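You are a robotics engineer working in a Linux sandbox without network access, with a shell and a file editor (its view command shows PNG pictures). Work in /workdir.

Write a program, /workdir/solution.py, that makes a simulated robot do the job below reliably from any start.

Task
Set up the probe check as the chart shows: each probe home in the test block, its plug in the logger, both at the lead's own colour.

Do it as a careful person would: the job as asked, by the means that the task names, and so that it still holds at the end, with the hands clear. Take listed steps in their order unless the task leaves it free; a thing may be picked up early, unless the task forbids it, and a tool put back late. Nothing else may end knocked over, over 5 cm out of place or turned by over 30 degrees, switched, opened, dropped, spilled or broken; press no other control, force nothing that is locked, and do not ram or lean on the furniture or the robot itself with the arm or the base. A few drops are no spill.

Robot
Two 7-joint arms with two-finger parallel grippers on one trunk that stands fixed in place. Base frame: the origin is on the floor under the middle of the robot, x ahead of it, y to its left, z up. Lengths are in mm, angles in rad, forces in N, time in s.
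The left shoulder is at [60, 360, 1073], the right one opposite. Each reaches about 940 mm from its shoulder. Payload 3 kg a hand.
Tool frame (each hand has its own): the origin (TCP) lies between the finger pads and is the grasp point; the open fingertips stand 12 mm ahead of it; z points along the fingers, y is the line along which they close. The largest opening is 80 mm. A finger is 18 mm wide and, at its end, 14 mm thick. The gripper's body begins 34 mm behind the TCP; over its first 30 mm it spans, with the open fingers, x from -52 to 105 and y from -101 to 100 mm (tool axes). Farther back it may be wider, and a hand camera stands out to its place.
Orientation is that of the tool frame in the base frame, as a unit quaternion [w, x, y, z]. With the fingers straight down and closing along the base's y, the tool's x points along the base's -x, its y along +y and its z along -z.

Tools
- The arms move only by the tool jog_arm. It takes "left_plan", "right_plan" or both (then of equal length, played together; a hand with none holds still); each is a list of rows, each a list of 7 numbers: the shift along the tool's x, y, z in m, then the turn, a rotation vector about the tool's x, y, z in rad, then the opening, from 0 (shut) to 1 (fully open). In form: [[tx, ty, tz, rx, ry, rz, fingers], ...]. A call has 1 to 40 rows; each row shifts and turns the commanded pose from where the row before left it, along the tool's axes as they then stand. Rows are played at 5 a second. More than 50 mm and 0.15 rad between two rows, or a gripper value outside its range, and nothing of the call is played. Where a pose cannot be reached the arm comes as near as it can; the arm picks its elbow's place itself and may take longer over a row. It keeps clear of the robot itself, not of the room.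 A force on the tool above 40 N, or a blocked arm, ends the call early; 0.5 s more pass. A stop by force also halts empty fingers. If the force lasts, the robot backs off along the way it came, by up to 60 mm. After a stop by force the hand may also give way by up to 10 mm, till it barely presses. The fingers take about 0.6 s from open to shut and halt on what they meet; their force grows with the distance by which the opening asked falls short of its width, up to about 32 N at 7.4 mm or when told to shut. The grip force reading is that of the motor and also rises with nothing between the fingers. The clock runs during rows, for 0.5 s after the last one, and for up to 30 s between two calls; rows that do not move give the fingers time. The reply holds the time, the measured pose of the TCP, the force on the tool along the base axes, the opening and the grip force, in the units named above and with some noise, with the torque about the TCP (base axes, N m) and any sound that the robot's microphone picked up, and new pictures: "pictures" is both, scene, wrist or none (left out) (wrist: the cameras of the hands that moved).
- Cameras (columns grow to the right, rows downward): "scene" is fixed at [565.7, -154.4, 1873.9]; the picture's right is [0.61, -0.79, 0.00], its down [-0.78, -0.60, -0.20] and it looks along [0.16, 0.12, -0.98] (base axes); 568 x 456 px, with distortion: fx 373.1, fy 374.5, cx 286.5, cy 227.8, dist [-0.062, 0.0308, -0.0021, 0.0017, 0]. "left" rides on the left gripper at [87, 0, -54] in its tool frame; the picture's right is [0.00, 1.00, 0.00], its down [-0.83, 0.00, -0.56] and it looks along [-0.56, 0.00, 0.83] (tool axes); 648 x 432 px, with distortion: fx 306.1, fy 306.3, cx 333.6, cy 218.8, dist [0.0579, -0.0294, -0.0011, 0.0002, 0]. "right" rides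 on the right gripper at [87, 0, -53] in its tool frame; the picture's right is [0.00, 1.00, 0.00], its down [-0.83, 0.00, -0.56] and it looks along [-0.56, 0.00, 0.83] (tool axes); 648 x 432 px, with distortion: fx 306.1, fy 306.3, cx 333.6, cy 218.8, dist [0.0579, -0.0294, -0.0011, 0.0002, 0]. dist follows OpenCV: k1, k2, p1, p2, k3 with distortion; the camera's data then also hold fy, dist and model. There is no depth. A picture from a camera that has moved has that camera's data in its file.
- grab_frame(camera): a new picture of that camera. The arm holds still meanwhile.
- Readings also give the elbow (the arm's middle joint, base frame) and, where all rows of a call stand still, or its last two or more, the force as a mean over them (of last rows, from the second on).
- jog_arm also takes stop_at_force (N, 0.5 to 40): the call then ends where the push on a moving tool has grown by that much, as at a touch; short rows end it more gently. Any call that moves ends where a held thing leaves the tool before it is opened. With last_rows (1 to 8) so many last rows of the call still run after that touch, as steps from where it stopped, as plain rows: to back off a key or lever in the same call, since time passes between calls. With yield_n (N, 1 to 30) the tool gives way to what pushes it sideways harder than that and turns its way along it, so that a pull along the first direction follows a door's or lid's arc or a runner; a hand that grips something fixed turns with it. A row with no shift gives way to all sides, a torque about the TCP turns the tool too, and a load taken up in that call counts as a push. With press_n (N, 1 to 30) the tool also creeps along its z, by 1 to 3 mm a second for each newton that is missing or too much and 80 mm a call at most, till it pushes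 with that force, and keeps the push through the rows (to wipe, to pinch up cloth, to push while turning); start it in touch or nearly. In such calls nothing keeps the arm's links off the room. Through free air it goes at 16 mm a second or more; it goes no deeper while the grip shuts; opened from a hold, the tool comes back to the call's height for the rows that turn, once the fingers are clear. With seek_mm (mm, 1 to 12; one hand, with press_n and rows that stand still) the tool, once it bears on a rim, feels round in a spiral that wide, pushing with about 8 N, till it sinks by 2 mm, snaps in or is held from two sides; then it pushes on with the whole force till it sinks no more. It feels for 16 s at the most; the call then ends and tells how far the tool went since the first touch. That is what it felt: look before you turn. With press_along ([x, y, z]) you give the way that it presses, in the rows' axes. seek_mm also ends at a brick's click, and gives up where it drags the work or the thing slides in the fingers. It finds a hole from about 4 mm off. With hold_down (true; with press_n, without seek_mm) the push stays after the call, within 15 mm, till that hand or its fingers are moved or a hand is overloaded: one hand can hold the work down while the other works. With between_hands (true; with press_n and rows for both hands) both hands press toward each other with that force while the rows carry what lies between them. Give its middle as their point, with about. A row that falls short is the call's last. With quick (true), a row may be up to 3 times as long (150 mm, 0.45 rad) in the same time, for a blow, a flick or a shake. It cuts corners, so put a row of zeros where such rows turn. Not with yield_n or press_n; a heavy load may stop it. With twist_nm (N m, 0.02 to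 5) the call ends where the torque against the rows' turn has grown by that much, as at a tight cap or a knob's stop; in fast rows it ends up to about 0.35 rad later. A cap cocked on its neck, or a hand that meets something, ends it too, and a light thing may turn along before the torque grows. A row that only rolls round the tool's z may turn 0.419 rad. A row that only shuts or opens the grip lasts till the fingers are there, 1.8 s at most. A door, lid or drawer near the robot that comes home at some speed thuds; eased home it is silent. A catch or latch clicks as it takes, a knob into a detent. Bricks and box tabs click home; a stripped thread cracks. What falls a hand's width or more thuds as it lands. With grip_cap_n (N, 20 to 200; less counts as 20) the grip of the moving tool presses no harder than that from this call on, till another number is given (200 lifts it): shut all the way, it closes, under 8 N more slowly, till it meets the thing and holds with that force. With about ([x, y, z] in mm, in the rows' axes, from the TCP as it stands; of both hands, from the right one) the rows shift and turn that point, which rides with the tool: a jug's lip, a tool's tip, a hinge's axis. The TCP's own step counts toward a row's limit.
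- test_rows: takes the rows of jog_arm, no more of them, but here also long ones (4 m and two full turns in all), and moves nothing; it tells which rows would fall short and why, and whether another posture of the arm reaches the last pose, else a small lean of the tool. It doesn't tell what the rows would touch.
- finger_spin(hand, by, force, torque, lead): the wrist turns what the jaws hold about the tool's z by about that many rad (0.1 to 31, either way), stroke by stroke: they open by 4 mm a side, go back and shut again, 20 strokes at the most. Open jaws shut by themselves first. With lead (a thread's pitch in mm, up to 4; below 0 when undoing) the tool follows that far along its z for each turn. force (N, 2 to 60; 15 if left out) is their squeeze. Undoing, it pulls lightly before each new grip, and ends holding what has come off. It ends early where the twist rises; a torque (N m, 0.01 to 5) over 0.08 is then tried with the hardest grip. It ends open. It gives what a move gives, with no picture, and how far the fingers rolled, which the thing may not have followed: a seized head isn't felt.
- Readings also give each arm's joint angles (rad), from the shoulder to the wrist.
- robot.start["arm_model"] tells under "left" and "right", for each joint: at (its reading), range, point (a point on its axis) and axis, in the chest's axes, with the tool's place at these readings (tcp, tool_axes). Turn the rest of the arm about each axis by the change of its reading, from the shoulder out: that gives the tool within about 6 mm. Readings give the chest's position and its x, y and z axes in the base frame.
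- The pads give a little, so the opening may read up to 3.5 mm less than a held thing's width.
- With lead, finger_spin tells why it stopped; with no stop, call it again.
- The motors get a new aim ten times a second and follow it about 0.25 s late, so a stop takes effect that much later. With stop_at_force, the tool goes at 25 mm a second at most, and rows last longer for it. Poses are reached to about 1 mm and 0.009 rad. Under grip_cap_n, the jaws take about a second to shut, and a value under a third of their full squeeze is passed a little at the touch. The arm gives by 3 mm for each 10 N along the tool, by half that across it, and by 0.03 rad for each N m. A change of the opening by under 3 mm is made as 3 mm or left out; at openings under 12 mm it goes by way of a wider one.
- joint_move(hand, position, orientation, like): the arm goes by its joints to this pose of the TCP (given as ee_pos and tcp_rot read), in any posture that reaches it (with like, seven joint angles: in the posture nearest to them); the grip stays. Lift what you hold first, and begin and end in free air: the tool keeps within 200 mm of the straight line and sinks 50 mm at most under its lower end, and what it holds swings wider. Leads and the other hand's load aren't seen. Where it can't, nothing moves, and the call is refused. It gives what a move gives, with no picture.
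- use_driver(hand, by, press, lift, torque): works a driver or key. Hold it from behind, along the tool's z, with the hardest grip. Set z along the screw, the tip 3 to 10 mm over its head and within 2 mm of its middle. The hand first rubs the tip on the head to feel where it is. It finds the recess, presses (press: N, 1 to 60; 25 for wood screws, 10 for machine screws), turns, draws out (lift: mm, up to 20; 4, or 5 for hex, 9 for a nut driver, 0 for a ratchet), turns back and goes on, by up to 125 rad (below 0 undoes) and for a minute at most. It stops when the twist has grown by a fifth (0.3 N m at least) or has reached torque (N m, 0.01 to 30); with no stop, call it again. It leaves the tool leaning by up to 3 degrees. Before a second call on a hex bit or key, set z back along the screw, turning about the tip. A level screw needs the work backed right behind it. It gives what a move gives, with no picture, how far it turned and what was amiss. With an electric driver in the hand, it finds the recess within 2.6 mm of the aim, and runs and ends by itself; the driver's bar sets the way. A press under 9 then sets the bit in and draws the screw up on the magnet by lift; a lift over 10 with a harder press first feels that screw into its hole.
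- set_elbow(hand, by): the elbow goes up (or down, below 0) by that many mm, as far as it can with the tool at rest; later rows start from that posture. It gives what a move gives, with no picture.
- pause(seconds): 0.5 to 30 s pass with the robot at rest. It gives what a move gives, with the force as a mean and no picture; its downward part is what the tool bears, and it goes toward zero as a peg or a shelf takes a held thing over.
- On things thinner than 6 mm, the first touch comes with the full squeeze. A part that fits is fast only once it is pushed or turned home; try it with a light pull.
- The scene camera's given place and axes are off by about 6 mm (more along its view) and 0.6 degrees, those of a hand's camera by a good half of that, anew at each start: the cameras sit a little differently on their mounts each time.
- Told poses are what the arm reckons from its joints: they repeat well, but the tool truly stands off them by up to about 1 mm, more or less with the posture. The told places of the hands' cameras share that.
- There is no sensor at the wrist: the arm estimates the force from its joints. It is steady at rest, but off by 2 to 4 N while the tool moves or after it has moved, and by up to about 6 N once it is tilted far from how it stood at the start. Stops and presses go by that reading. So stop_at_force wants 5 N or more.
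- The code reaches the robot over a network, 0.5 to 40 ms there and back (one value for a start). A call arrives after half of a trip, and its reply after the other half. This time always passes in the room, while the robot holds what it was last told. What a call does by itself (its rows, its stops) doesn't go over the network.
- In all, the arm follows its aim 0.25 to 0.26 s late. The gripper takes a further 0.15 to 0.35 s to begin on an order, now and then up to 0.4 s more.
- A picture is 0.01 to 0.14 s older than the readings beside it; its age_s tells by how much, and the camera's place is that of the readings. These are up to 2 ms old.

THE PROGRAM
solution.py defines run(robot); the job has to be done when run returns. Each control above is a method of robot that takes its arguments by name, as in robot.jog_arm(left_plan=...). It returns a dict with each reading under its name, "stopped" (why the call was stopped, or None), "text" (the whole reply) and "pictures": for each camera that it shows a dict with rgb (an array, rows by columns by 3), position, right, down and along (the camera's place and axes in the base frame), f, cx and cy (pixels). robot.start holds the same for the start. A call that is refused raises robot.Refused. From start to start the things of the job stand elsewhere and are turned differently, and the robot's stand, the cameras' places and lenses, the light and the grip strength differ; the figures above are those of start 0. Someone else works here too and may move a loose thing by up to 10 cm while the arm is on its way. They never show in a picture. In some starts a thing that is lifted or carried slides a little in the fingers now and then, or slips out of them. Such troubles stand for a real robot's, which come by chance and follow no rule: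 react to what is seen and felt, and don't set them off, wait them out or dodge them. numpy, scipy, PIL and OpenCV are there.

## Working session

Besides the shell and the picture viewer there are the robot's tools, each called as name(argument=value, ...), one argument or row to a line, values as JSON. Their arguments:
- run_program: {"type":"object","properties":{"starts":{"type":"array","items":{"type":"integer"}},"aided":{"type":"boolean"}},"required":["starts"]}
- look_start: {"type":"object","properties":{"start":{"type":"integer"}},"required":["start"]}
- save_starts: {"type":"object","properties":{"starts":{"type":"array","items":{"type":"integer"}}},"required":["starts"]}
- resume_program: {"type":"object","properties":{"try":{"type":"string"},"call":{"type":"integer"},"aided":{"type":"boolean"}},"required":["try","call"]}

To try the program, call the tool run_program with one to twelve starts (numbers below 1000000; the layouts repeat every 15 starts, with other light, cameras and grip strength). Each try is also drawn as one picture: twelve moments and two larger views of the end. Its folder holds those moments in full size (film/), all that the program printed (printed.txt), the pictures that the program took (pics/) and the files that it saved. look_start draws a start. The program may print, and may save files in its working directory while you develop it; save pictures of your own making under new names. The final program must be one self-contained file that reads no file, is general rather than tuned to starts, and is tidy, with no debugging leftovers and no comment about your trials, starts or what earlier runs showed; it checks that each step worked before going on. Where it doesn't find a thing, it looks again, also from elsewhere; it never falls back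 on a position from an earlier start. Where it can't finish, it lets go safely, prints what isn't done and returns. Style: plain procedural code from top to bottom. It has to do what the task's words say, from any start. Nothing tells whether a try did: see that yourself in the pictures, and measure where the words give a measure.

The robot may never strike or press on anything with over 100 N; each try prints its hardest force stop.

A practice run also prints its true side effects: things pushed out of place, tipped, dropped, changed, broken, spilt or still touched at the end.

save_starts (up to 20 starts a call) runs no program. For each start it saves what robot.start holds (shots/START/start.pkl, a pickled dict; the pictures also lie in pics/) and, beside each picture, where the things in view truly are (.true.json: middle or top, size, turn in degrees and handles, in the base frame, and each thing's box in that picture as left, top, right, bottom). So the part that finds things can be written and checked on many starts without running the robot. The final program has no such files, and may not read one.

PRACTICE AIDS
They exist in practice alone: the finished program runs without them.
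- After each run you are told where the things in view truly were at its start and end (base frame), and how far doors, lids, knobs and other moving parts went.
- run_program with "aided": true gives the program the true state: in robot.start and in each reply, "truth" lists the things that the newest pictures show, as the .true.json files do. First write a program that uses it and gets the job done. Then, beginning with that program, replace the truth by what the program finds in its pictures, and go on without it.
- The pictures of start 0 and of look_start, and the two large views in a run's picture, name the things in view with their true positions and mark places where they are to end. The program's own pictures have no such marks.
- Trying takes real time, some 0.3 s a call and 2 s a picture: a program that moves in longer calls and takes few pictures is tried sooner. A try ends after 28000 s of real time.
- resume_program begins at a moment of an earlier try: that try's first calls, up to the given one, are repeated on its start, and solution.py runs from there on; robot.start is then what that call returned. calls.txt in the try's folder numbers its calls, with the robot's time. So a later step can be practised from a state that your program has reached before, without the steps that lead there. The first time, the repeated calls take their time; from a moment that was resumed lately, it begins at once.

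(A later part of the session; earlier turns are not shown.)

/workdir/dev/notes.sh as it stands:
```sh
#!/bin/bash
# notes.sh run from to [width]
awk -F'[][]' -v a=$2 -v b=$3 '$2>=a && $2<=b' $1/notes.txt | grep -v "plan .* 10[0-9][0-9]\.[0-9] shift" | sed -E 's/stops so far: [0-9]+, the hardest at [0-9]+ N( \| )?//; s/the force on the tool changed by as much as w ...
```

```bash
cd /workdir && python dev/sum.py runs/013_start*; dev/notes.sh runs/013_start16 0 110 230
```

```text
## runs/013_start16
19@56 probe orange: h spot[588,-368],0.8 st R? e6 SNAP42
48@127 probe green: h spot[590,304],1.2 st e5 SNAP40
78@201 probe yellow: h spot[586,202],3.7 R? e6 no32 st PT3
116@295 survey :
122@315 plug yellow: h st e5 SNAP16
145@366 plug green: h st e5 SNAP15
168@419 plug orange: h st e5 SNAP15
## runs/013_start21
19@57 probe orange: h spot[584,-390],2.4 st e5 F4039 no46 st F4062 PF4 st BLOCK73 PT0
85@194 probe green: h spot[586,240],2.7 st e6 SNAP42
115@270 probe purple: h spot[586,-284],5.5 e6 no33 st PT2
153@369 survey :
159@389 plug purple: h st e4 F40178 SNAP17
182@442 plug green: h st reach193 reach194 reach195 reach196 e-4 reach199 reach200 reach201 reach202 e-5 reach205 reach206 reach207 reach208 e-4 reach211 reach212 reach213 reach214 e-4 reach217 reach218 reach219 reach220 e-5 spot[660,174],1.4 h st reach238 reach240 reach241 e-8 reach244 reach245 reach246 reach247 e-5 reach250 reach251 reach252 reach253 e-5
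## runs/013_start23
19@60 probe orange: h spot[584,-390],2.0 st F4038 e3 SNAP43
49@129 probe green: h spot[588,222],2.1 st e7 SNAP39
78@202 probe purple: h spot[586,-270],3.5 e7 no34 st PT3
116@298 survey :
122@318 plug purple: h st e5 SNAP18
145@367 plug green: h st e5 F40165 SNAP17
171@422 plug orange: h st e5 SNAP15
## runs/013_start27
19@56 probe green: h spot[592,260],1.4 st e6 F4041 no44 st F4069 PF21 st F4089 PF16 LOST92
103@230 probe orange: h spot[584,-352],2.7 st e6 SNAP42
133@306 probe purple: h spot[596,-248],5.8 e8 no31 st F40166 F40169 PF5 st PT1
192@439 survey :
198@458 plug purple: h st e6 no22 e5 SNAP16
233@529 plug orange: h st e6 SNAP17
[1] r 1.7 [389. -449.9 1030.2] [-0. 0.1 0.2] err [-1. 0.1 0.2] F [2.0, 1.5, -1.9] o 80.0 
[2] l 3.9 [559.8 -0.1 1000.2] [-0.1 11.9 0.1] err [-0.2 -0.1 0.2] F [0.0, 1.3, 0.3] o 80.0 
[2] rows left [(([666., 0., 762., 0.]), 0.95, 'rbgywbpo'), (array([748. , -10. , 820. , -0.03]), 0.84, 'rbgywbpo')]
[3] l 10.5 [555.7 29.4 990.1] [-0.1 10.3 -0.1] err [-0.3 -0.6 0.1] F [1.0, 0.4, -0.4] o 80.0 
[4] l 13.1 [586.2 30.6 879.1] [0. 7.8 -0.1] err [0.2 0.6 -0.9] F [0.4, 0.5, 0.4] o 80.0 
[5] l 15.5 [605.4 -19.9 850.4] [25. 4.8 0.1] err [-0.6 0.1 0.4] F [0.0, -0.5, 0.4] o 80.0 
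[6] l 17.8 [685.3 40.8 920.3] [0.1 -9.9 0.] err [-0.7 0.8 0.3] F [-0.1, -0.2, -0.2] o 80.0 
[7] l 20.8 [616.8 109.3 850.] [-35. 10. -0.1] err [0.8 -0.7 0.] F [-0.7, 0.5, 0.1] o 80.0 
[8] l 23.8 [605.9 69.7 890.4] [0.3 21.8 -14.9] err [-0.1 -0.3 0.4] F [0.2, -0.6, -1.4] o 80.0 
[8] calibrated left [0.28 2.25 0.6 0.25 0.06 0.52 668.65 -0.28 761.76 0. 751.84 -10.22 819.76 -0.02] 12 0.23
[9] l 27.0 [639.7 239.5 970.3] [0. -11.8 0.] err [-0.3 -0.2 0.3] F [-0.8, -1.4, -0.2] o 80.0 
[10] l 29.9 [719.8 239.4 989.7] [0.1 1.9 -0.1] err [-0.2 -0.3 -0.3] F [-0.1, 0.7, 0.0] o 80.0 
[11] l 33.5 [391.3 451.4 1029.] [-0.3 0.7 0.2] err [1.3 1.4 -1.] F [0.1, -0.9, 0.0] o 80.0 
[12] r 37.0 [558.7 -30.2 990.3] [0. 10. -0.2] err [0.1 0.1 0.3] F [-0.6, 1.0, -0.2] o 80.0 
[13] r 39.1 [588.7 -29.7 880.4] [-0.1 8.1 0.2] err [0.1 0.6 0.4] F [-0.7, 1.2, -1.2] o 80.0 
[14] r 41.4 [608.3 19.8 849.9] [-24.8 5. -0.2] err [-0.3 0.1 -0.1] F [0.0, 0.7, -1.3] o 80.0 
[15] r 43.8 [689.1 -40.9 919.6] [0.1 -10.3 0.1] err [0.5 -0.6 -0.4] F [-0.4, 0.8, -2.5] o 80.0 
[16] r 46.6 [618.3 -110. 849.9] [34.7 10.3 0.] err [-0.3 0.3 -0.1] F [-0.6, 0.1, -1.8] o 80.0 
[17] r 49.4 [608.7 -70.1 890.1] [0.4 21.8 14.9] err [0.1 0.2 0.1] F [-2.1, -0.9, -0.3] o 80.0 
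[17] calibrated right [2.85 -3.9 -1.61 0.55 -0.79 -0.11 669.34 0.3 761.51 0. 752.49 -9.43 819.47 -0.02] 12 0.26
[18] r 52.3 [638.7 -240.2 970.3] [-0.3 -11.7 0.1] err [-1.3 -0.5 0.3] F [1.0, 1.3, -2.8] o 80.0 
[19] r 55.9 [720.9 -239.2 989.3] [0. 1.8 -0.3] err [0.9 0.5 -0.7] F [-0.8, 0.4, -2.0] o 80.0 
[19] ===== probe orange 55.9
[20] r 58.8 [640. -239.3 970.4] [0.1 -11.7 0.] err [0. 0.4 0.4] F [0.3, 1.2, -1.9] o 80.0 
[20] plan left 4.6 shift 1.0 slant -30 [55. 12. 0.] open 37 depth 7.5 room 27 spare 42 True
[20] plan right 0.0 shift 1.0 slant 0 [85. 12. 0.] open 25 depth 7.5 room 19 spare 256 True
[21] r 64.6 [556.3 -134.1 837.8] [85.1 12.1 0.4] err [-0.6 -0.2 0.] F [-0.9, 1.6, -1.1] o 30.2 
[21] hover [558.67 -114.06 747.3 1.48 0.] 1.501102089881897
[21] plan left 6.4 shift 1.0 slant -30 [55. 12. 0.] open 32 depth 7.5 room 27 spare 44 True
[21] plan right 0.0 shift 1.0 slant 0 [85. 12. 0.] open 25 depth 7.5 room 19 spare 256 True
[22] r 67.4 [558. -118.7 776.6] [84.9 11.9 -0.1] err [-0.2 0.5 0.5] F [0.8, 0.3, -0.9] o 24.4 
[23] r 69.1 [558.4 -115. 754.7] [84.9 11.9 -0.1] err [-0.2 -0.4 0.1] F [-0.2, 2.0, -1.3] o 24.4 
[24] r 70.8 [558.5 -115.1 754.6] [84.8 12.4 0.1] err F [-0.3, 0.4, -1.9] o 12.6 
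[25] r 73.0 [557.7 -118.4 814.] [84.9 11.9 -0.1] err [-0.5 0.4 -0.2] F [-0.4, 1.5, -2.5] o 12.6 
[25] hold [2.31 0.45 8.14] yaw 0.46 pitch 12.33 share 0.95
[25] spot [588. -368. 743.] 0.8
[26] r 79.1 [632.8 -109.9 1240.6] [23.6 55. -0.] err [-0.2 0. 0.6] F [-1.9, 0.2, -1.0] o 12.6 
[27] r 83.0 [647.9 -383.9 1239.9] [-2.8 55. 0.2] err [-0.5 0.1 -0.1] F [0.2, 0.1, -0.6] o 12.6 
[28] r 86.8 [574.2 -329.9 1069.2] [3.8 54.9 -0.3] err [-0.5 -1.6 -0.8] F [-0.7, 0.9, 0.0] o 12.6 
[29] r 91.2 [567.6 -110.7 890.9] [0.2 12.2 0.1] err [-0.6 1. 0.9] F [-0.6, -0.5, -0.1] o 12.6 
[30] r 93.1 [580.5 -112.2 834.6] [-0.3 12.3 0.] err [0.8 0.1 -0.4] F [0.5, 0.8, -1.1] o 12.6 
[30] row (([-0.48, 0.02, 0.02, -0.]), 279)
[30] hold [2.54 0.43 7.97] yaw 0.49 pitch 9.71 share 0.88
[30] steady [694.81 65.13 803.46] 0 26 136.38482397227585
[31] l 97.5 [695.8 71.6 813.8] [0.2 -0.1 -32.8] err [1. 0.5 0.3] F [0.1, -0.8, -1.9] o 0.0 
[32] l 99.5 [695.3 65.3 803.] [0.1 0.1 -33.2] err [0.5 0.2 5.5] F [-0.7, -1.8, -1.3] o 0.0 stopped in row 6 (left hand): TOUCH
[33] l 101.2 [695.3 65.3 802.7] [0.2 0.3 -33.2] err F [-12.9, 1.3, 28.2] o 0.0 
[34] r 104.8 [595.4 -112.1 769.] [-0.4 9.6 0.1] err [0.7 0.1 -0.8] F [-0.3, 0.7, -1.2] H[-13.4, 1.6, 29.1] o 12.6 
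[34] row (([0.31, -0.55, -0.15, -0.]), 97)
[34] hold [2.28 0.37 7.63] yaw 0.32 pitch 9.29 share 0.86
[34] offset [-14.26 0.5 0.09] [0.02 0.35]
[35] r 107.0 [601.7 -112.5 769.3] [-0.4 9.6 0.1] err [0. 0.1 0.4] F [-0.3, 1.1, -0.6] H[-12.4, 1.1, 28.1] o 12.6 
[35] row (([-0.03, 0.34, 0.07, 0.]), 96)
[35] hold [2.88 0.48 7.7] yaw 0.29 pitch 9.99 share 0.77
[35] offset [-8.78 -0.13 -0.58]
[36] r 108.6 [605.6 -112.7 769.6] [-0.4 9.6 0.1] err [0.1 -0.3 -0.3] F [0.7, 1.2, -0.6] H[-12.3, 1.0, 28.1] o 12.6 
[36] offset [-4.88 -0.34 -0.28]
[37] r 109.5 [608.5 -111.8 769.5] [-0.4 9.6 0.1] err [0. 0.6 -0.4] F [-0.6, 0.9, -1.4] H[-12.3, 0.9, 28.1] o 12.6 
[37] offset [-1.98 0.56 -0.38]
[38] r 111.2 [616. -112.1 770.1] [-0.2 9.6 0.1] err [-0.5 -0. 0.4] F [-1.4, 2.9, -2.4] H[-12.2, 1.1, 28.1] o 12.6 
[38] row None
[38] hold [2.84 0.43 7.48] yaw -0.01 pitch 9.67 share 0.78
[38] entered [5.52 -0. 0.77]
[39] r 114.5 [631.1 -112. 769.6] [-0.5 9.9 0.] err [0.1 -0.4 0.2] F [-1.2, -0.2, -1.2] H[-12.0, 1.0, 27.9] o 12.6 
[40] r 115.9 [639.8 -112.1 769.1] [-0.2 9.3 0.] err [-2.7 -0.2 -0.1] F [-10.5, -1.1, -0.3] H[-10.8, 0.6, 27.1] o 12.6 
[41] r 116.8 [643.3 -111.9 769.1] [-0.2 9.3 0.] err [0.5 0.3 -0.2] F [-9.7, -1.0, -2.5] H[-10.9, 0.6, 27.2] o 12.6 
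[42] r 117.7 [646. -111.8 769.1] [-0.2 9.3 0.] err [-0.3 0.3 0.1] F [-11.5, -2.8, 1.1] H[-10.7, 0.7, 27.1] o 12.6 
[43] r 118.6 [649.1 -112.1 769.1] [-0.1 9.4 0.1] err [0.1 0.2 -0.5] F [-9.0, 0.1, -1.2] H[-10.8, 0.6, 27.2] o 12.6 
[44] r 119.5 [652.3 -111.9 769.] [-0.2 9.4 0.1] err [0.2 0.2 -0.2] F [-8.8, 0.3, -1.0] H[-10.8, 0.5, 27.2] o 12.6 heard: snap
[44] pushed [41.79 0.14 -0.57]
[45] r 121.9 [652.6 -111.4 768.6] [-0.2 9.4 0.1] err F [-1.2, 0.0, -1.1] H[-11.0, 0.6, 27.5] o 18.5 
[46] l 123.8 [694.9 115.4 882.5] [0.2 0.2 -33.2] err [-0.4 1. -15.3] F [-1.6, -1.1, -2.4] o 0.0 
[47] r 125.1 [644.4 -111.3 817.4] [-0.2 9.4 0.1] err [-0.4 0.6 -0.1] F [0.6, 0.8, -1.2] o 18.5 
[48] r 127.4 [644.3 -111.4 818.6] [-0.2 9.4 0.1] err F [0.0, 0.5, -2.1] o 49.6 
[48] row (([1.05, -0.27, 0.11, 0.]), 230)
[48] stands out [-3. -1. -0.] 0.94 outline [-1.5 -0. 1.5]
[48] ===== probe green 127.4
[49] r 131.2 [389.4 -449.9 1029.9] [0.1 0.1 0.3] err [-0.6 0.1 -0.1] F [0.7, 2.2, -1.7] o 49.6 
[50] l 133.5 [640.7 239.5 970.3] [0.1 -11.8 -0.1] err [0.7 -0.3 0.3] F [-0.1, -0.7, -1.2] o 79.6 
[50] plan left 0.0 shift 1.0 slant 0 [-79. 12. 0.] open 25 depth 7.5 room 27 spare 290 True
[50] plan right 6.8 shift 1.0 slant 30 [-49. 6. 4.] open 37 depth 8.9 room 31 spare 22 True
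[51] l 139.5 [558.5 263.9 837.9] [-79.1 11.8 -0.1] err [-0.7 0.8 0.1] F [0.1, -0.5, 1.0] o 30.0 
[51] hover [563.26 244.18 747.3 4.9 0.] 1.697687029838562
[51] plan left 0.0 shift 1.0 slant 0 [-79. 12. 0.] open 25 depth 7.5 room 27 spare 289 True
[51] plan right 6.7 shift 1.0 slant 30 [-49. 6. 4.] open 37 depth 8.9 room 31 spare 23 True
[52] l 142.4 [562.3 249.2 776.3] [-79.1 11.8 -0.1] err [0. -0. 0.2] F [0.3, -0.5, -1.3] o 25.0 
[53] l 144.2 [563.3 244.6 754.9] [-79.1 12.3 0.] err [0.1 -0.1 0.3] F [-0.5, 0.4, -0.8] o 25.0 
[54] l 145.7 [563.2 244.6 754.8] [-79.1 12.3 0.] err F [-0.4, 0.2, -0.9] o 12.6 
[55] l 147.8 [562.5 248.3 814.1] [-79.1 12. -0.1] err [0.1 -0.5 -0.1] F [-0.7, 0.4, -1.3] o 12.6 
[55] hold [2.18 -0.46 7.64] yaw 0.15 pitch 12.1 share 0.85
[55] spot [590. 304. 743.] 1.2
[56] l 154.1 [642.7 253.9 1240.] [-10.5 54.8 -0.] err [1.3 0.2 0.] F [1.9, -1.6, -1.2] o 12.6 
[57] l 156.0 [650.1 315.6 1240.] [-4.6 55.1 0.2] err [-0.3 0.3 0.] F [0.9, -0.8, -0.5] o 12.6 
[58] l 159.8 [576.8 257. 1070.2] [-11.2 54.9 0.1] err [0.8 -2. 0.2] F [1.6, -0.5, -0.4] o 12.6 
[59] l 164.8 [569.3 47.1 890.5] [0.2 12.3 -0.4] err [0.7 -0.6 0.5] F [1.0, 0.2, -0.4] o 12.6 
[60] l 166.7 [579.6 48.2 834.7] [0.1 11.9 0.1] err [-0.5 0.4 0.2] F [0.0, -0.1, 0.1] o 12.6 
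[60] row (([-0.68, -0.76, 0.93, 0.]), 252)
[60] hold [1.33 0.16 7.8] yaw -0.12 pitch 11.31 share 0.85
[60] steady [688.24 -126.75 805.06] 0 18 158.43726367720228
[61] r 171.2 [689.2 -133.7 814.8] [0.1 0. 42.9] err [0.9 -0.9 -0.3] F [-0.9, 1.1, -1.8] o 0.0 
[62] r 173.1 [688. -127.4 804.2] [0.7 -0.1 42.8] err [-0.2 -0.6 5.1] F [-1.0, 1.9, -0.6] o 0.0 stopped in row 6 (right hand): TOUCH
[63] r 174.9 [688. -127.5 803.9] [0.6 0.1 43.2] err F [-11.7, 0.4, 28.3] o 0.0 
[64] l 178.5 [594.2 46.5 769.5] [0.6 11.5 -0.1] err [0.6 0. -0.9] F [-0.8, 0.7, 0.4] H[-11.5, 0.5, 28.2] o 12.6 
[64] row (([-0.2 , 0.35, 0.32, -0.]), 150)
[64] hold [1.28 0.19 7.5] yaw -0.06 pitch 11.25 share 0.83
[64] offset [-14.31 -0.15 -0.66] [0.31 0.23]
[65] l 180.9 [600.2 46.7 770.2] [0.6 11.5 -0.1] err [-0.3 0. 0.] F [-0.6, 0.5, 0.4] H[-11.3, 0.5, 28.2] o 12.6 
[65] row (([-0.08, -0.06, 0.27, -0.]), 141)
[65] hold [1.5 0.17 7.47] yaw -0.06 pitch 11.38 share 0.83
[65] offset [-8.47 0.06 -0.39]
[66] l 182.7 [604. 46.9 770.1] [0.6 11.5 -0.1] err [0.3 0.2 -0.5] F [-0.7, 0.4, 1.1] H[-11.4, 0.5, 28.1] o 12.6 
[66] offset [-4.67 0.25 -0.49]
[67] l 183.7 [606.8 46.8 771.] [0.6 11.5 -0.1] err [0.1 0.1 0.4] F [-0.6, -0.2, 0.3] H[-11.1, 0.6, 28.1] o 12.6 
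[67] offset [-1.87 0.14 0.41]
[68] l 185.4 [614.6 46.4 770.7] [0.7 11.5 -0.1] err [-0.1 -0.4 -0.1] F [0.2, 0.6, -0.6] H[-11.1, 0.5, 28.2] o 12.6 
[68] row (([0.22, -0.11, 0.01, 0.]), 122)
[68] hold [1.83 0.15 7.21] yaw -0.11 pitch 11.41 share 0.86
[68] entered [5.47 -0.14 0.25]
[69] l 187.5 [629.6 46.3 770.6] [0.6 11.6 -0.1] err [0. -0.4 0.1] F [-1.3, -0.6, 1.7] H[-10.7, 0.8, 28.0] o 12.6 
[70] l 188.8 [639.9 46.6 770.5] [0.5 11.3 0.1] err [-1.3 0.1 -0.2] F [-6.3, -0.8, -0.2] H[-10.3, 0.8, 27.5] o 12.6 
[71] l 189.8 [642.3 46.5 770.2] [0.5 11.1 -0.] err [-0.6 -0.2 -0.4] F [-6.8, -0.7, 0.0] H[-10.3, 0.7, 27.8] o 12.6 
[72] l 190.7 [645.2 46.7 770.4] [0.5 11.1 -0.] err [-0.1 0.1 -0.1] F [-7.0, 0.3, 0.1] H[-10.4, 0.7, 27.6] o 12.6 
[73] l 191.6 [648. 46.6 770.4] [0.5 11.1 0.1] err [-0.2 -0.3 -0.2] F [-6.5, -0.7, -0.1] H[-10.3, 0.7, 27.7] o 12.6 
[74] l 192.5 [649.5 46.8 770.5] [0.5 11. 0.1] err [-1.5 0.1 -0.1] F [-9.6, -0.1, 0.1] H[-10.0, 0.8, 27.5] o 12.6 heard: snap
[74] pushed [40.31 -0.16 -0.43]
[75] l 195.1 [649.6 47. 770.2] [0.3 11.1 0.1] err F [-0.6, -0.3, 0.1] H[-10.6, 0.8, 27.9] o 18.5 
[76] r 197.0 [688.6 -188.4 877.2] [0.4 -0.2 43.] err [-0.2 0.7 -12.3] F [-1.2, 1.2, -1.3] o 0.0 
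[77] l 198.5 [640.4 46.7 818.8] [0.3 11.1 -0.] err [-0.3 0.1 0.1] F [0.0, 0.8, -0.2] o 18.5 
[78] l 200.7 [640.5 46.7 818.8] [0.3 11.1 -0.] err F [0.1, 0.7, -0.2] o 49.6 
[78] row (([0.17, 0.01, -0.27, 0.]), 319)
[78] stands out [-2.5 -0. -0.] 1.02 outline [-2. -0. 1.5]
[78] ===== probe yellow 200.7
[79] r 203.9 [388.9 -449.7 1028.7] [-0. 0.5 0.3] err [-1.1 0.3 -1.3] F [0.9, 1.7, -2.0] o 0.0 
[80] l 206.8 [640.2 240.3 969.7] [-0.1 -12.2 0.1] err [0.2 1. -0.3] F [0.1, -1.6, 0.0] o 79.6 
[80] plan left 19.0 shift 1.0 slant 15 [-72. 18. 0.] open 30 depth 8.3 room 17 spare 7 False
[80] plan right 1.0 shift 1.0 slant 0 [93. 12. 0.] open 25 depth 7.5 room 27 spare 207 True
[81] l 211.8 [389.6 449.3 1029.1] [0.1 0.3 -0.1] err [-0.4 -0.7 -0.9] F [0.2, -0.1, -0.1] o 79.6 
[82] r 216.0 [641.6 -270.2 836.1] [92.8 11.7 0.2] err [0.1 -2. -1.7] F [0.6, 1.3, -1.7] o 30.0 
[82] hover [640.38 -248.65 747.3 1.64 0.] 1.6017506122589111
[82] plan left 19.4 shift 1.0 slant 15 [-71. 18. 0.] open 25 depth 8.3 room 17 spare 9 False
[82] plan right 1.0 shift 1.0 slant 0 [94. 12. 0.] open 25 depth 7.5 room 27 spare 207 True
[83] r 219.1 [640.2 -253.8 776.3] [93.9 12.3 0.1] err [-0.5 -0. 0.2] F [-0.5, 0.3, -0.6] o 25.0 
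[84] r 220.8 [640.5 -248.8 754.5] [94. 11.9 -0.1] err [0.1 0.4 -0.1] F [-0.1, 0.5, -1.2] o 25.0 
[85] r 222.5 [640.5 -248.8 754.5] [94. 11.9 -0.1] err F [-0.1, 0.5, -1.2] o 12.6 
[86] r 224.6 [641. -253.4 814.1] [94. 11.9 -0.1] err [0.3 -0. -0.1] F [-0.5, 0.3, -3.2] o 12.6 
[86] hold [1.71 0.74 8.] yaw 0.47 pitch 11.66 share 0.92
[86] spot [586. 202. 743.] 3.7
[87] r 231.4 [718.4 -248. 1240.4] [10.1 54.9 -0.1] err [0.1 0.3 0.4] F [-0.1, 1.2, -0.4] o 12.6 
[88] r 237.8 [635.9 246.2 1240.1] [46.4 55.1 0.] err [1.9 0.8 0.1] F [-2.0, 0.0, -0.7] o 12.6 
[89] r 241.5 [559.6 193.2 1070.4] [47.6 54.8 0.5] err [0.1 -1.2 0.4] F [-2.1, 1.9, -1.0] o 12.6 
[90] r 244.6 [568.4 15.3 889.4] [0.2 12.4 0.1] err [0.2 0.2 -0.6] F [-0.2, 0.8, -1.9] o 12.6 
[91] r 246.5 [579.2 14.6 836.5] [-0.3 11.6 0.] err [0. 0.6 0.5] F [0.2, 1.0, -0.9] o 12.6 
[91] row (([0.44, 0.63, -1.19, 0.]), 279)
[91] hold [2.14 -0.08 7.4] yaw 0.57 pitch 10.62 share 0.86
[92] r 250.2 [595.4 15. 768.9] [-0.5 10.4 -0.1] err [0.1 -0.5 -0.4] F [0.1, 0.8, -1.2] o 12.6 
[92] row (([0.19, 0.29, -0.31, -0.]), 130)
[92] hold [2.26 0.4 7.23] yaw 0.7 pitch 10.53 share 0.95
[92] offset [-15.26 -0.43 -0.03] [-0.13 -0.09]
[93] r 252.6 [602.7 15.8 768.7] [-0.3 10.4 -0.1] err [0. 0.3 -0.2] F [-0.2, 0.9, -2.0] o 12.6 
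[93] row (([0.1 , -0.1 , 0.11, -0.]), 132)
[93] hold [2.34 0.28 7.11] yaw 0.49 pitch 10.6 share 0.94
[93] offset [-8.17 0.2 -0.32]
[94] r 254.3 [605.7 15.4 769.2] [-0.5 10.4 -0.1] err [-0.2 -0.2 0.2] F [-0.2, 1.7, -0.7] o 12.6 
[94] offset [-5.17 -0.34 0.18]
[95] r 255.2 [609.2 16.3 769.2] [-0.3 10.4 -0.1] err [0.3 0.5 0.2] F [-0.3, 0.3, -2.2] o 12.6 
[95] offset [-1.67 0.66 0.18]
[96] r 256.9 [616.7 15.5 769.5] [-0.2 10.4 -0.1] err [-0.2 -0.5 0.4] F [0.1, 2.7, -1.2] o 12.6 
[96] row None
[96] hold [2.48 0.19 7.13] yaw 0.41 pitch 10.5 share 0.89
[96] entered [5.7 -0.25 0.55]
[97] r 260.5 [631.8 16. 768.9] [-0.5 10.3 -0.1] err [0.1 -0.1 -0.1] F [-1.4, -0.4, -1.7] o 12.6 
[98] r 261.9 [640.4 17.1 768.2] [-0.3 10.1 -0.1] err [-2.7 1. -0.5] F [-11.7, -0.8, 3.7] o 12.6 
[99] r 262.8 [643.4 16.8 768.1] [-0.2 9.9 -0.1] err [-0. 0.3 -1.2] F [-7.9, 0.9, -1.2] o 12.6 
[99] not snapped [32.33 0.89 -1.44]
[100] r 264.7 [643.4 16.8 768.1] [-0.2 9.9 -0.1] err F [0.1, 0.4, -1.1] o 18.5 
[101] r 266.0 [637.4 16.1 819.2] [-0.2 10.6 -0.3] err [2.6 -0.8 1.8] F [0.6, 1.4, -2.4] o 18.5 
[102] r 270.1 [390. -451. 1027.9] [0.2 0.1 0.3] err [0. -1. -2.1] F [-0.8, 1.8, -1.1] o 18.5 
[103] l 274.2 [611.8 16. 820.9] [0.1 5.7 0.1] err [-0.9 0.3 -0.5] F [-0.4, -0.6, 0.2] o 49.6 
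[103] row (([1.66, -0.1 , 1.47, -0.01]), 268)
[103] stands out [7.5 -0. 1.5] 1.13 outline [9.5 -0. 1.5]
[103] steady [689.2 -126.08 805.47] 0 18 158.95723788806038
[104] r 278.1 [688.9 -132.9 814.8] [-0.4 -0.2 43.1] err [-0.3 -0.8 -0.7] F [-0.7, 0.7, -0.4] o 0.0 
[105] r 280.0 [689.3 -126.8 804.3] [-0.4 -0.2 43.1] err [0.1 -0.7 4.8] F [-1.9, 0.7, 0.3] o 0.0 stopped in row 6 (right hand): TOUCH
[106] r 281.7 [689.3 -126.9 804.] [-0.4 -0. 43.1] err F [-10.1, -0.7, 28.4] o 0.0 
[107] l 282.8 [606.9 16.5 797.7] [-0.4 5.8 0.1] err [-0.1 0.1 -0.2] F [-0.5, -0.8, 0.3] H[-10.0, -0.6, 28.3] o 21.4 
[108] l 284.7 [606.6 16.6 768.3] [-0.4 6. -0.3] err [-0.4 0.2 0.4] F [0.2, 1.3, 0.4] H[-9.8, -0.5, 28.2] o 21.4 
[109] l 286.2 [608.6 15.9 767.8] [-0.4 6.3 0.2] err [0.6 -0.5 -0.1] F [-0.4, 0.5, -0.1] H[-9.8, -0.6, 28.3] o 9.0 
[110] l 287.4 [608.7 15.9 767.7] [-0.4 6.3 0.2] err F [-0.5, 0.6, 0.0] H[-9.8, -0.6, 28.3] o 9.0 
```

```bash
cd /workdir && cat runs/014_start27/printed.txt; dev/notes.sh runs/013_start27 34 46 200; dev/notes.sh runs/013_start21 33 46 200
```

```text
(0, 0) 10.6 11.3,0.2,-0.2:1,-2,-2 12.9,0.1,-0.7:1,-2,-2 13.3,-0.0,-0.6:-2,-2,-2 13.8,-0.0,-0.5:-4,-2,-1 14.3,-0.0,-0.4:-8,-1,-0 14.5,-0.1,-0.3:-11,-1,0 16.4,-0.2,-0.4:-15,1,3 H 17.6
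(0, 1) 10.9 11.8,-0.1,1.2:1,-0,-3 12.8,-0.1,1.6:1,2,-5 14.0,-0.1,1.5:-0,2,-4 15.9,-0.3,1.4:0,1,-4 17.0,-0.3,1.5:-2,2,-3 17.7,-0.3,1.6:-3,3,-2 20.3,-0.3,1.6:-1,1,-3 21.9,-0.2,1.7:-1,1,-3 23.6,-0.2,1.6:-1,1,-3 H 18.1
(0, -1) 10.9 11.0,0.2,-1.9:-4,-1,-0 11.8,-0.1,-2.0:-8,1,1 11.9,-0.1,-2.3:-12,2,4 H 17.5
(1, 0) 10.8 10.9,0.9,0.3:1,-3,-2 12.3,1.0,0.3:0,-3,-2 13.4,1.1,0.1:0,-4,-2 15.2,1.0,0.5:-2,-3,-2 15.7,0.9,0.6:-4,-3,-1 16.5,1.0,0.2:-6,-3,-1 17.7,0.8,0.0:-6,-2,-0 18.4,0.7,0.1:-8,-3,0 21.5,0.6,0.4:-4,-2,-2 H 18.0
(-1, 0) 10.7 10.7,-0.7,0.1:-0,2,-1 12.6,-0.6,0.0:-1,1,-0 13.8,-0.8,0.0:0,2,-1 14.5,-0.6,0.0:-3,2,0 15.4,-0.7,0.2:-5,3,1 15.5,-0.8,0.1:-10,4,3 15.7,-0.9,0.2:-13,6,2 H 17.4
(0, 2) 10.9 12.1,-0.2,2.4:2,-1,-2 13.5,-0.1,2.3:0,-1,-2 15.0,0.3,2.2:0,-2,-2 16.3,0.1,2.2:-0,-2,-2 17.5,-0.1,2.2:-2,-0,-2 18.1,-0.3,2.0:-4,0,-2 19.8,0.0,2.1:-2,-1,-1 22.1,-0.2,2.1:-1,-1,-2 23.4,-0.1,2.3:-2,-1,-2 H 18.0
(0, -2) 11.1 10.5,-0.2,-2.5:-6,1,2 10.6,-0.3,-2.7:-9,1,2 11.1,-0.3,-2.7:-12,2,3 H 17.8
(2, 0) 10.8 10.0,1.4,0.2:-2,-3,-3 12.0,1.1,0.3:-1,-4,-1 13.2,1.3,0.1:-1,-4,0 15.2,1.3,0.2:-3,-5,0 15.7,1.2,0.3:-4,-4,0 16.0,0.9,0.3:-7,-4,1 17.9,0.9,0.3:-8,-4,1 18.6,0.8,0.2:-9,-4,1 21.0,1.0,0.2:-7,-6,1 H 17.8
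(-2, 0) 11.0 10.9,-1.1,-0.3:-1,5,-0 12.4,-1.0,-0.5:-2,6,-1 13.1,-0.8,-0.4:-3,5,-1 14.1,-1.1,-0.4:-5,6,1 14.4,-1.0,-0.3:-7,6,-0 14.5,-1.2,-0.4:-13,8,2 H 17.2
[34] r 101.6 [696.8 -171.6 803.5] [-0.9 -0.1 43.2] err F [-7.5, -0.5, 27.6] o 0.0 
[35] l 104.3 [597.8 3. 770.2] [-0.5 10.9 -0.1] err [-0.5 0.3 0.2] F [1.2, -2.2, -0.9] H[-7.3, -0.5, 27.7] o 12.2 
[35] row (([-0.22, 0.28, 0.04, -0.]), 117)
[35] hold [3.49 -0.11 6.02] yaw -0.2 pitch 10.69 share 0.78
[35] offset [-16.36 -0.08 1.16] [0.07 0.22]
[36] l 106.7 [606.9 2.9 769.2] [-0.5 10.9 -0.1] err [0.7 -0.1 0.2] F [1.4, -2.0, -0.7] H[-7.2, -0.4, 27.7] o 12.2 
[36] row (([0.14, 0.16, 0.09, -0.]), 112)
[36] hold [3.37 0.22 5.8] yaw -0.1 pitch 10.24 share 0.74
[36] offset [-7.34 0.21 0.78]
[37] l 108.5 [608.9 2.4 768.6] [-0.5 10.9 -0.1] err [-0.3 -0.3 0.2] F [0.9, -1.3, -0.4] H[-7.0, -0.3, 27.5] o 12.2 
[37] offset [-5.34 -0.27 0.18]
[38] l 109.4 [612.3 3. 768.3] [-0.5 10.9 -0.1] err [0.1 0.4 -0.1] F [1.7, -1.7, -1.1] H[-7.1, -0.4, 27.6] o 12.2 
[38] offset [-1.95 0.38 -0.12]
[39] l 112.0 [620.7 2.3 768.] [-0.5 11.3 -0.1] err [0.5 -0.4 -0.4] F [3.5, -1.2, 0.2] H[-7.5, -0.5, 28.3] o 12.2 
[39] row (([-0.09, -0.38, -0.15, -0.]), 100)
[39] hold [3.49 -0.3 6.02] yaw 0.11 pitch 9.45 share 0.89
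[39] entered [6.47 -0.13 0.68]
[40] l 114.4 [630.4 2.1 767.3] [-0.5 10.6 0.] err [-5.3 0.1 -0.4] F [-16.3, 4.5, 5.2] H[-5.4, -0.2, 25.8] o 12.2 
[41] l 115.3 [633.7 3. 767.1] [-0.6 10.4 0.1] err [-11.7 0.4 -1.3] F [3.1, 0.3, 0.9] H[-0.1, 5.8, 10.5] o 12.2 stopped in row 2 (right hand): the force on the tool passed its limit at 40 N (the readin
[42] l 116.8 [638.2 3. 766.9] [-0.8 9.6 0.3] err [-8.2 0.4 -0.9] F [6.6, -1.3, -0.3] o 12.2 stopped in row 4 (left hand): TOUCH
[43] l 118.1 [640.7 2.2 767.4] [-0.6 10. 0.2] err [-5.8 -0.2 -0.5] F [-12.2, 2.7, 2.2] o 12.2 
[44] l 119.2 [646.4 2. 767.3] [-0.8 9.9 0.2] err [-0. -0.5 -1.] F [-12.1, 0.5, -0.2] o 12.2 
[45] l 120.2 [650.6 2.6 767.7] [-1.1 9.8 0.2] err [1.2 0.4 -0.3] F [-8.8, 0.4, -0.4] o 12.2 
[46] l 121.1 [652.3 2.2 767.7] [-1.1 9.8 0.2] err [-1.3 -0.4 -0.5] F [-10.4, 1.5, 0.1] o 12.2 
[33] l 102.0 [704.8 0.2 802.7] [-0.4 0.4 -33.1] err F [-9.3, 3.7, 27.5] o 0.0 
[34] r 105.7 [609.6 -174.9 768.7] [-0.3 10. 0.] err [0.7 -0.1 -0.4] F [-0.5, 0.3, 0.3] H[-8.8, 3.4, 26.9] o 12.4 
[34] row (([-0.16, -0.08, -0.03, -0.]), 111)
[34] hold [-0.25 0.2 8.39] yaw 0.09 pitch 11.04 share 0.72
[34] offset [-13.29 0.51 -2.41] [0.52 -1.06]
[35] r 108.0 [614.3 -175.4 771.5] [-0.3 10. 0.] err [-0.6 0.1 0.4] F [-0.2, -0.2, -0.2] H[-9.1, 3.6, 27.2] o 12.4 
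[35] row (([-0.01, -0.13, 0.23, 0.]), 125)
[35] hold [0.27 -0.16 8.42] yaw 0.01 pitch 11.5 share 0.85
[35] offset [-9.23 -0.24 -0.45]
[36] r 109.6 [619.3 -175.2 771.8] [-0.3 10. 0.] err [0.8 0. -0.2] F [-0.3, 0.2, -0.7] H[-8.9, 3.4, 27.3] o 12.4 
[36] offset [-4.23 0.02 -0.15]
[37] r 110.5 [621.5 -175.3 771.3] [-0.3 10. 0.] err [-0. -0.1 -0.7] F [-0.4, 0.0, -0.1] H[-8.9, 3.4, 27.1] o 12.4 
[37] offset [-2.03 -0.06 -0.65]
[38] r 112.3 [628.9 -175.4 771.] [-0.2 9.6 0.1] err [-0.6 -0. -0.6] F [-1.9, 1.3, -3.1] H[-8.9, 3.4, 27.4] o 12.4 
[38] row (([0.5 , 0.31, -0.01, -0.]), 104)
[38] hold [0.31 -0.04 7.45] yaw 0.02 pitch 10.54 share 0.75
[38] entered [4.68 -0.1 0.65]
[39] r 114.4 [639.5 -175.6 770.5] [-0.2 10. 0.1] err [-4.4 -0.3 0.3] F [2.7, 0.3, -2.7] o 12.4 stopped in row 5 (left hand): the force on the tool passed its limit at 40 N (the readings are from after
[40] r 115.9 [651.1 -175.9 769.5] [-0.2 9.9 0.] err [-3.4 -0.2 -0.3] F [-7.8, -1.2, -0.5] o 12.4 
[41] r 117.0 [656.7 -177. 769.2] [0. 9.8 -0.1] err [0.4 -1. -0.5] F [-7.2, -2.1, -2.0] o 12.4 
[42] r 118.0 [659.4 -177.2 768.8] [0.2 9.6 -0.1] err [-0.3 -0.4 -0.6] F [-8.7, -5.1, -1.2] o 12.4 
[43] r 118.9 [662.1 -177.9 768.9] [0.4 9.6 -0.1] err [-0.3 -0.4 -0.5] F [-8.0, -5.4, -2.7] o 12.4 
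[44] r 119.9 [665.3 -178.3 769.] [0.6 9.5 -0.2] err [0.2 -0.4 -0.2] F [-8.2, -5.7, -3.0] o 12.6 
[45] r 120.8 [668.2 -178.9 769.] [0.8 9.5 -0.3] err [-0.1 -0.6 -0.3] F [-7.3, -6.3, -4.8] o 12.6 
[46] r 121.7 [670.5 -179.1 768.9] [0.9 9.5 -0.3] err [-0.7 -0.3 -0.1] F [-12.6, -7.6, -4.0] o 12.6 
[46] not snapped [46.28 -2.15 -1.59]
```

```bash
cd /workdir && for r in 16 21 23 27; do echo "## $r"; grep -E "=====|hold|entered|pushed|not snapped" runs/013_start$r/notes.txt | sed -E 's/ +/ /g' | awk '/=====/{printf "\n%s\n",$0; next} {printf "%s | ", $0}' | sed -E 's/hold //g; s/share //g; s/yaw /y/g; s/pitch /p/g' | cut -c1-620 | head -14; done; dev/notes.sh runs/013_start27 21 27 200
```

```text
## 16

[19] ===== probe orange 55.9
[25] [2.31 0.45 8.14] y0.46 p12.33 0.95 | [30] [2.54 0.43 7.97] y0.49 p9.71 0.88 | [34] [2.28 0.37 7.63] y0.32 p9.29 0.86 | [35] [2.88 0.48 7.7 ] y0.29 p9.99 0.77 | [38] [2.84 0.43 7.48] y-0.01 p9.67 0.78 | [38] entered [ 5.52 -0. 0.77] | [44] pushed [41.79 0.14 -0.57] | 
[48] ===== probe green 127.4
[55] [ 2.18 -0.46 7.64] y0.15 p12.1 0.85 | [60] [1.33 0.16 7.8 ] y-0.12 p11.31 0.85 | [64] [1.28 0.19 7.5 ] y-0.06 p11.25 0.83 | [65] [1.5 0.17 7.47] y-0.06 p11.38 0.83 | [68] [1.83 0.15 7.21] y-0.11 p11.41 0.86 | [68] entered [ 5.47 -0.14 0.25] | [74] pushed [40.31 -0.16 -0.43] | 
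[78] ===== probe yellow 200.7
[86] [1.71 0.74 8. ] y0.47 p11.66 0.92 | [91] [ 2.14 -0.08 7.4 ] y0.57 p10.62 0.86 | [92] [2.26 0.4 7.23] y0.7 p10.53 0.95 | [93] [2.34 0.28 7.11] y0.49 p10.6 0.94 | [96] [2.48 0.19 7.13] y0.41 p10.5 0.89 | [96] entered [ 5.7 -0.25 0.55] | [99] not snapped [32.33 0.89 -1.44] | 
[116] ===== survey 295.2

[122] ===== plug yellow 314.6
[128] [-1.66 0.42 8.32] y0.01 p11.86 0.98 | [129] [-0.77 0.68 8.21] y0.14 p11.3 1.0 | [133] [-1.23 0.19 8.11] y0.12 p11.02 1.0 | [134] [-0.83 0.62 8.2 ] y0.09 p10.98 1.0 | [137] [-0.98 0.03 8.46] y0.05 p11.14 0.98 | [137] entered [ 5.3 -0.08 -0.81] | [141] pushed [15.57 -0.17 -0.63] | 
[145] ===== plug green 366.5
[151] [-1.04 0.27 9.26] y-0.12 p11.97 0.96 | [152] [-1.21 0.35 9.19] y-0.01 p11.72 0.87 | [156] [-0.19 0.72 8.76] y0.24 p11.92 0.87 | [157] [-0.36 0.58 8.7 ] y0.08 p11.94 0.96 | [160] [-0.16 0.25 8.57] y0.05 p12.09 0.93 | [160] entered [ 4.86 -0.15 -0.88] | [164] pushed [15.4 0.2 -0.85] | 
[168] ===== plug orange 418.7
## 21

[19] ===== probe orange 57.3
[25] [ 0.27 -0.69 8.5 ] y-0.39 p11.09 0.91 | [30] [-0.01 -0.08 7.43] y0.04 p10.06 0.88 | [34] [-0.25 0.2 8.39] y0.09 p11.04 0.72 | [35] [ 0.27 -0.16 8.42] y0.01 p11.5 0.85 | [38] [ 0.31 -0.04 7.45] y0.02 p10.54 0.75 | [38] entered [ 4.68 -0.1 0.65] | [46] not snapped [46.28 -2.15 -1.59] | 
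[85] ===== probe green 193.8
[92] [2.64 0.48 7.33] y-0.01 p10.79 0.91 | [97] [ 2.5 -0.15 7.41] y-0.3 p10.87 0.77 | [101] [ 2.31 -0.18 7.33] y-0.25 p10.38 0.77 | [102] [ 2.59 -0.32 7.3 ] y-0.1 p10.77 0.82 | [105] [2.51 0.39 7.37] y0.58 p10.99 0.8 | [105] entered [ 6.34 1.22 -0.44] | [111] pushed [42.14 1.7 -0.93] | 
[115] ===== probe purple 270.2
[123] [1.41 0.59 6.09] y-0.51 p11.0 0.83 | [128] [ 1.76 -0.21 5.7 ] y-0.47 p10.98 0.88 | [129] [1.15 0.03 7.01] y-0.29 p11.2 0.85 | [130] [ 1.46 -0.25 6.15] y-0.4 p10.68 0.85 | [133] [ 1.15 -0.42 6.21] y-0.04 p10.22 0.88 | [133] entered [6.44 0.28 0.8 ] | [136] not snapped [33.13 -0.6 -0.61] | 
[153] ===== survey 368.8

[159] ===== plug purple 389.1
[164] [-1.82 0.43 10.47] y-0.26 p11.75 0.98 | [165] [-2.95 -0.19 10.72] y-0.47 p11.09 0.81 | [169] [-1.75 0.03 10.56] y-0.69 p11.93 0.87 | [170] [-1.73 0.29 10.51] y-0.13 p11.68 0.87 | [173] [-0.93 0.01 9.86] y-0.45 p11.8 0.85 | [173] entered [ 4.15 -0.56 -0.6 ] | [178] pushed [16.7 -1.28 -0.82] | 
[182] ===== plug green 442.5
[188] [-1.78 -0.05 9.29] y-0.27 p12.85 0.96 | [189] [-2.88 -0.48 9.75] y-1.28 p10.5 0.74 | [193] [-2.22 -0.45 9.32] y-0.18 p12.16 0.87 | [194] [-2.14 -0.08 9.5 ] y-0.1 p12.29 0.98 | [197] [-1.88 -0.23 9. ] y-0.28 p12.26 0.94 | [197] entered [-3.99 17.45 24.38] | [199] [-1.91 -0.3 9.65] y-0.29 p12.25 1.0 | [200] [-1.6 -0.27 9.34] y-0.11 p12.41 0.98 | [203] [-1.79 -0.36 9.11] y-0.16 p12.44 0.98 | [203] entered [-5.18 13.6 5.14] | [205] [-1.97 -0.24 9.51] y-0.36 p12.19 0.91 | [206] [-1.74 -0.41 9.31] y-0.19 p12.35 0.89 | [209] [-1.64 -0.06 9.42] y-0.16 p12.24 0.96 | [209] entered [-3.95 14.7 0.95] | [211] [-1.62 -0.
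## 23

[19] ===== probe orange 59.6
[25] [ 2.68 -1. 8.1 ] y-0.47 p11.01 0.83 | [30] [ 1.78 -0.04 8.43] y0.18 p10.99 0.88 | [34] [2.32 0.14 8.04] y0.27 p11.29 0.88 | [35] [ 2.32 -0.13 8.41] y0.23 p11.48 0.86 | [39] [2.69 0.09 6.97] y0.04 p10.57 0.89 | [39] entered [2.65 0.02 0.69] | [45] pushed [43.01 -0.02 -0.37] | 
[49] ===== probe green 129.4
[56] [1.49 1.46 8.04] y0.13 p11.27 0.91 | [61] [-0.09 0.37 8.71] y-0.29 p10.96 0.86 | [65] [0.69 0.25 7.88] y-0.36 p10.66 0.89 | [66] [0.86 0.28 7.8 ] y-0.39 p10.93 0.77 | [69] [0.88 0.54 7.91] y-0.16 p10.39 0.89 | [69] entered [6.59 0.09 0.42] | [74] pushed [39.47 0.22 -0.12] | 
[78] ===== probe purple 202.5
[86] [0.51 1.07 6.01] y0.03 p10.13 0.75 | [91] [0.42 0.16 5.56] y-0.51 p9.29 0.89 | [92] [0.52 0.4 5.69] y-0.4 p9.77 0.82 | [93] [0.47 0.22 5.7 ] y-0.54 p9.21 0.88 | [96] [0.42 0.08 5.67] y-0.48 p9.09 0.85 | [96] entered [6.68 0.11 0.62] | [99] not snapped [33.75 -0.93 -0.21] | 
[116] ===== survey 297.9

[122] ===== plug purple 317.8
[127] [-3.11 0.11 8.92] y-0.61 p9.88 0.76 | [128] [-4.1 0.44 10.11] y0.09 p11.27 0.98 | [132] [-3.58 -0.01 9.36] y0.12 p11.44 0.87 | [133] [-3.47 0.08 9.78] y0.09 p11.3 0.93 | [136] [-3.92 -0.05 9.76] y-0.09 p11.58 0.96 | [136] entered [ 5.32 -0.21 -0.93] | [141] pushed [17.82 -0.92 -1.03] | 
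[145] ===== plug green 366.9
[151] [-2.15 -0.01 9.62] y-0.45 p12.07 0.94 | [152] [-2.38 0.07 9.04] y-0.99 p9.99 0.74 | [156] [-1.75 0.37 9.36] y-0.27 p11.88 0.87 | [157] [-2.54 0.26 9.73] y-0.28 p11.76 0.89 | [158] [-2.23 0.04 9.51] y-0.38 p11.84 0.93 | [161] [-2.08 0.22 9.64] y-0.41 p11.84 0.85 | [161] entered [ 4.56 -0.07 -0.98] | [167] pushed [17.31 0.37 -1.17] | 
[171] ===== plug orange 422.0
## 27

[19] ===== probe green 56.0
[26] [ 2.78 -0.11 6.51] y-0.74 p10.6 0.8 | [31] [ 2.68 -0.03 6.97] y-0.23 p11.02 0.89 | [35] [ 3.49 -0.11 6.02] y-0.2 p10.69 0.78 | [36] [3.37 0.22 5.8 ] y-0.1 p10.24 0.74 | [39] [ 3.49 -0.3 6.02] y0.11 p9.45 0.89 | [39] entered [ 6.47 -0.13 0.68] | [49] not snapped [44.22 -1.48 -0.78] | 
[103] ===== probe orange 229.8
[110] [-6.36 0.63 10.6 ] y0.03 p11.9 0.85 | [115] [-6.74 -0.29 9.79] y0.15 p11.03 0.91 | [119] [-6.86 -0.4 9.7 ] y0.08 p10.77 0.91 | [120] [-6.89 -0.12 9.87] y0.1 p10.6 0.86 | [123] [-6.57 -0.11 9.65] y0.02 p10.54 0.85 | [123] entered [5.56 0.03 0.26] | [129] pushed [41.88 0.03 -0.57] | 
[133] ===== probe purple 306.4
[141] [1.6 0.26 6.81] y0.55 p11.81 0.85 | [146] [ 2.56 -0.14 6.49] y-0.08 p11.45 0.78 | [147] [ 2.22 -0.3 6.55] y-0.07 p11.24 0.85 | [148] [ 2.35 -0.2 6.39] y-0.08 p11.36 0.88 | [151] [ 2.57 -0.13 6.27] y-0.02 p11.06 0.83 | [151] entered [7.65 0.39 0.73] | [154] not snapped [31.48 -0.67 -0.62] | 
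[192] ===== survey 439.4

[198] ===== plug purple 458.4
[203] [-2.48 0.23 8.38] y0.92 p11.95 0.83 | [204] [-2.42 -0.16 8.18] y-0.0 p12.41 0.89 | [208] [-2.14 -0.35 7.85] y0.08 p12.47 0.8 | [209] [-1.42 -0.03 7.6 ] y0.14 p12.77 0.91 | [212] [-2. -0.17 8.02] y-0.13 p12.72 0.89 | [212] entered [ 5.63 -0.42 -0.81] | [218] not snapped [21.79 -2.47 -1.49] | [220] [-1.47 -0.36 6.75] y-0.2 p19.44 0.89 | [221] [-1.39 -0.31 7.04] y0.0 p19.31 0.83 | [222] [-1.42 -0.47 7.15] y-0.03 p19.27 0.93 | [225] [-1.2 -0.25 7.11] y-0.13 p19.23 0.89 | [225] entered [ 5.27 -0.42 -0.44] | [229] pushed [16.34 -0.85 -0.42] | 
[233] ===== plug orange 529.1
[239] [-3.13 -0.01 9.69] y0.51 p11.93 0.91 | [240] [-1.83 0.01 9.36] y0.22 p12.27 1.0 | [244] [-1.9 -0.5 8.98] y0.48 p11.98 0.94 | [245] [-1.65 -0.27 8.9 ] y0.13 p12.03 0.91 | [248] [-1.93 -0.32 8.87] y0.23 p12.08 1.0 | [248] entered [ 6.38 -0.11 -0.79] | [252] pushed [17.15 -0.55 -0.52] | 
[21] l 63.0 [640.7 194.8 967.8] [0.3 -12.1 0.3] err [0.7 0.4 -2.2] F [1.1, 1.4, -1.2] o 79.9 
[21] plan left 0.0 shift 1.0 slant 0 [-67. 12. 0.] open 25 depth 7.5 room 27 spare 282 True
[21] plan right 6.2 shift 1.0 slant 15 [-52. 6. 4.] open 30 depth 8.6 room 30 spare 12 True
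[22] l 68.0 [570.7 261.3 838.5] [-66.9 12.2 -0.1] err [-0.5 0.2 0.7] F [1.1, 0.6, 0.3] o 29.5 
[22] hover [579.13 241.89 747.3 5.12 0.] 1.657263994216919
[22] plan left 0.0 shift 1.0 slant 0 [-67. 12. 0.] open 25 depth 7.5 room 27 spare 281 True
[22] plan right 6.0 shift 1.0 slant 15 [-52. 6. 4.] open 30 depth 8.6 room 30 spare 14 True
[23] l 70.5 [577. 247.5 776.] [-66.4 12.1 -0.2] err [-0.1 0.9 -0.1] F [1.7, 0.6, 0.9] o 24.5 
[24] l 72.2 [579. 241.5 754.6] [-66.5 11.6 0.3] err [0.1 -0.9 -0.] F [2.6, -0.5, -2.7] o 24.5 
[25] l 74.0 [579. 241.8 754.5] [-66.5 11.6 0.3] err F [2.9, -0.2, -2.9] o 12.2 
[26] l 76.1 [577.1 245.8 814.1] [-66.8 12. -0.2] err [-0.2 -0.4 -0.1] F [1.0, 0.3, -2.1] o 12.2 
[26] hold [2.78 -0.11 6.51] yaw -0.74 pitch 10.6 share 0.8
[26] spot [592. 260. 743.] 1.4
[27] l 82.0 [652.8 263.9 1239.8] [-9.1 54.9 -0.5] err [-0.7 2.4 -0.2] F [0.6, -0.2, -1.1] o 12.2 
```

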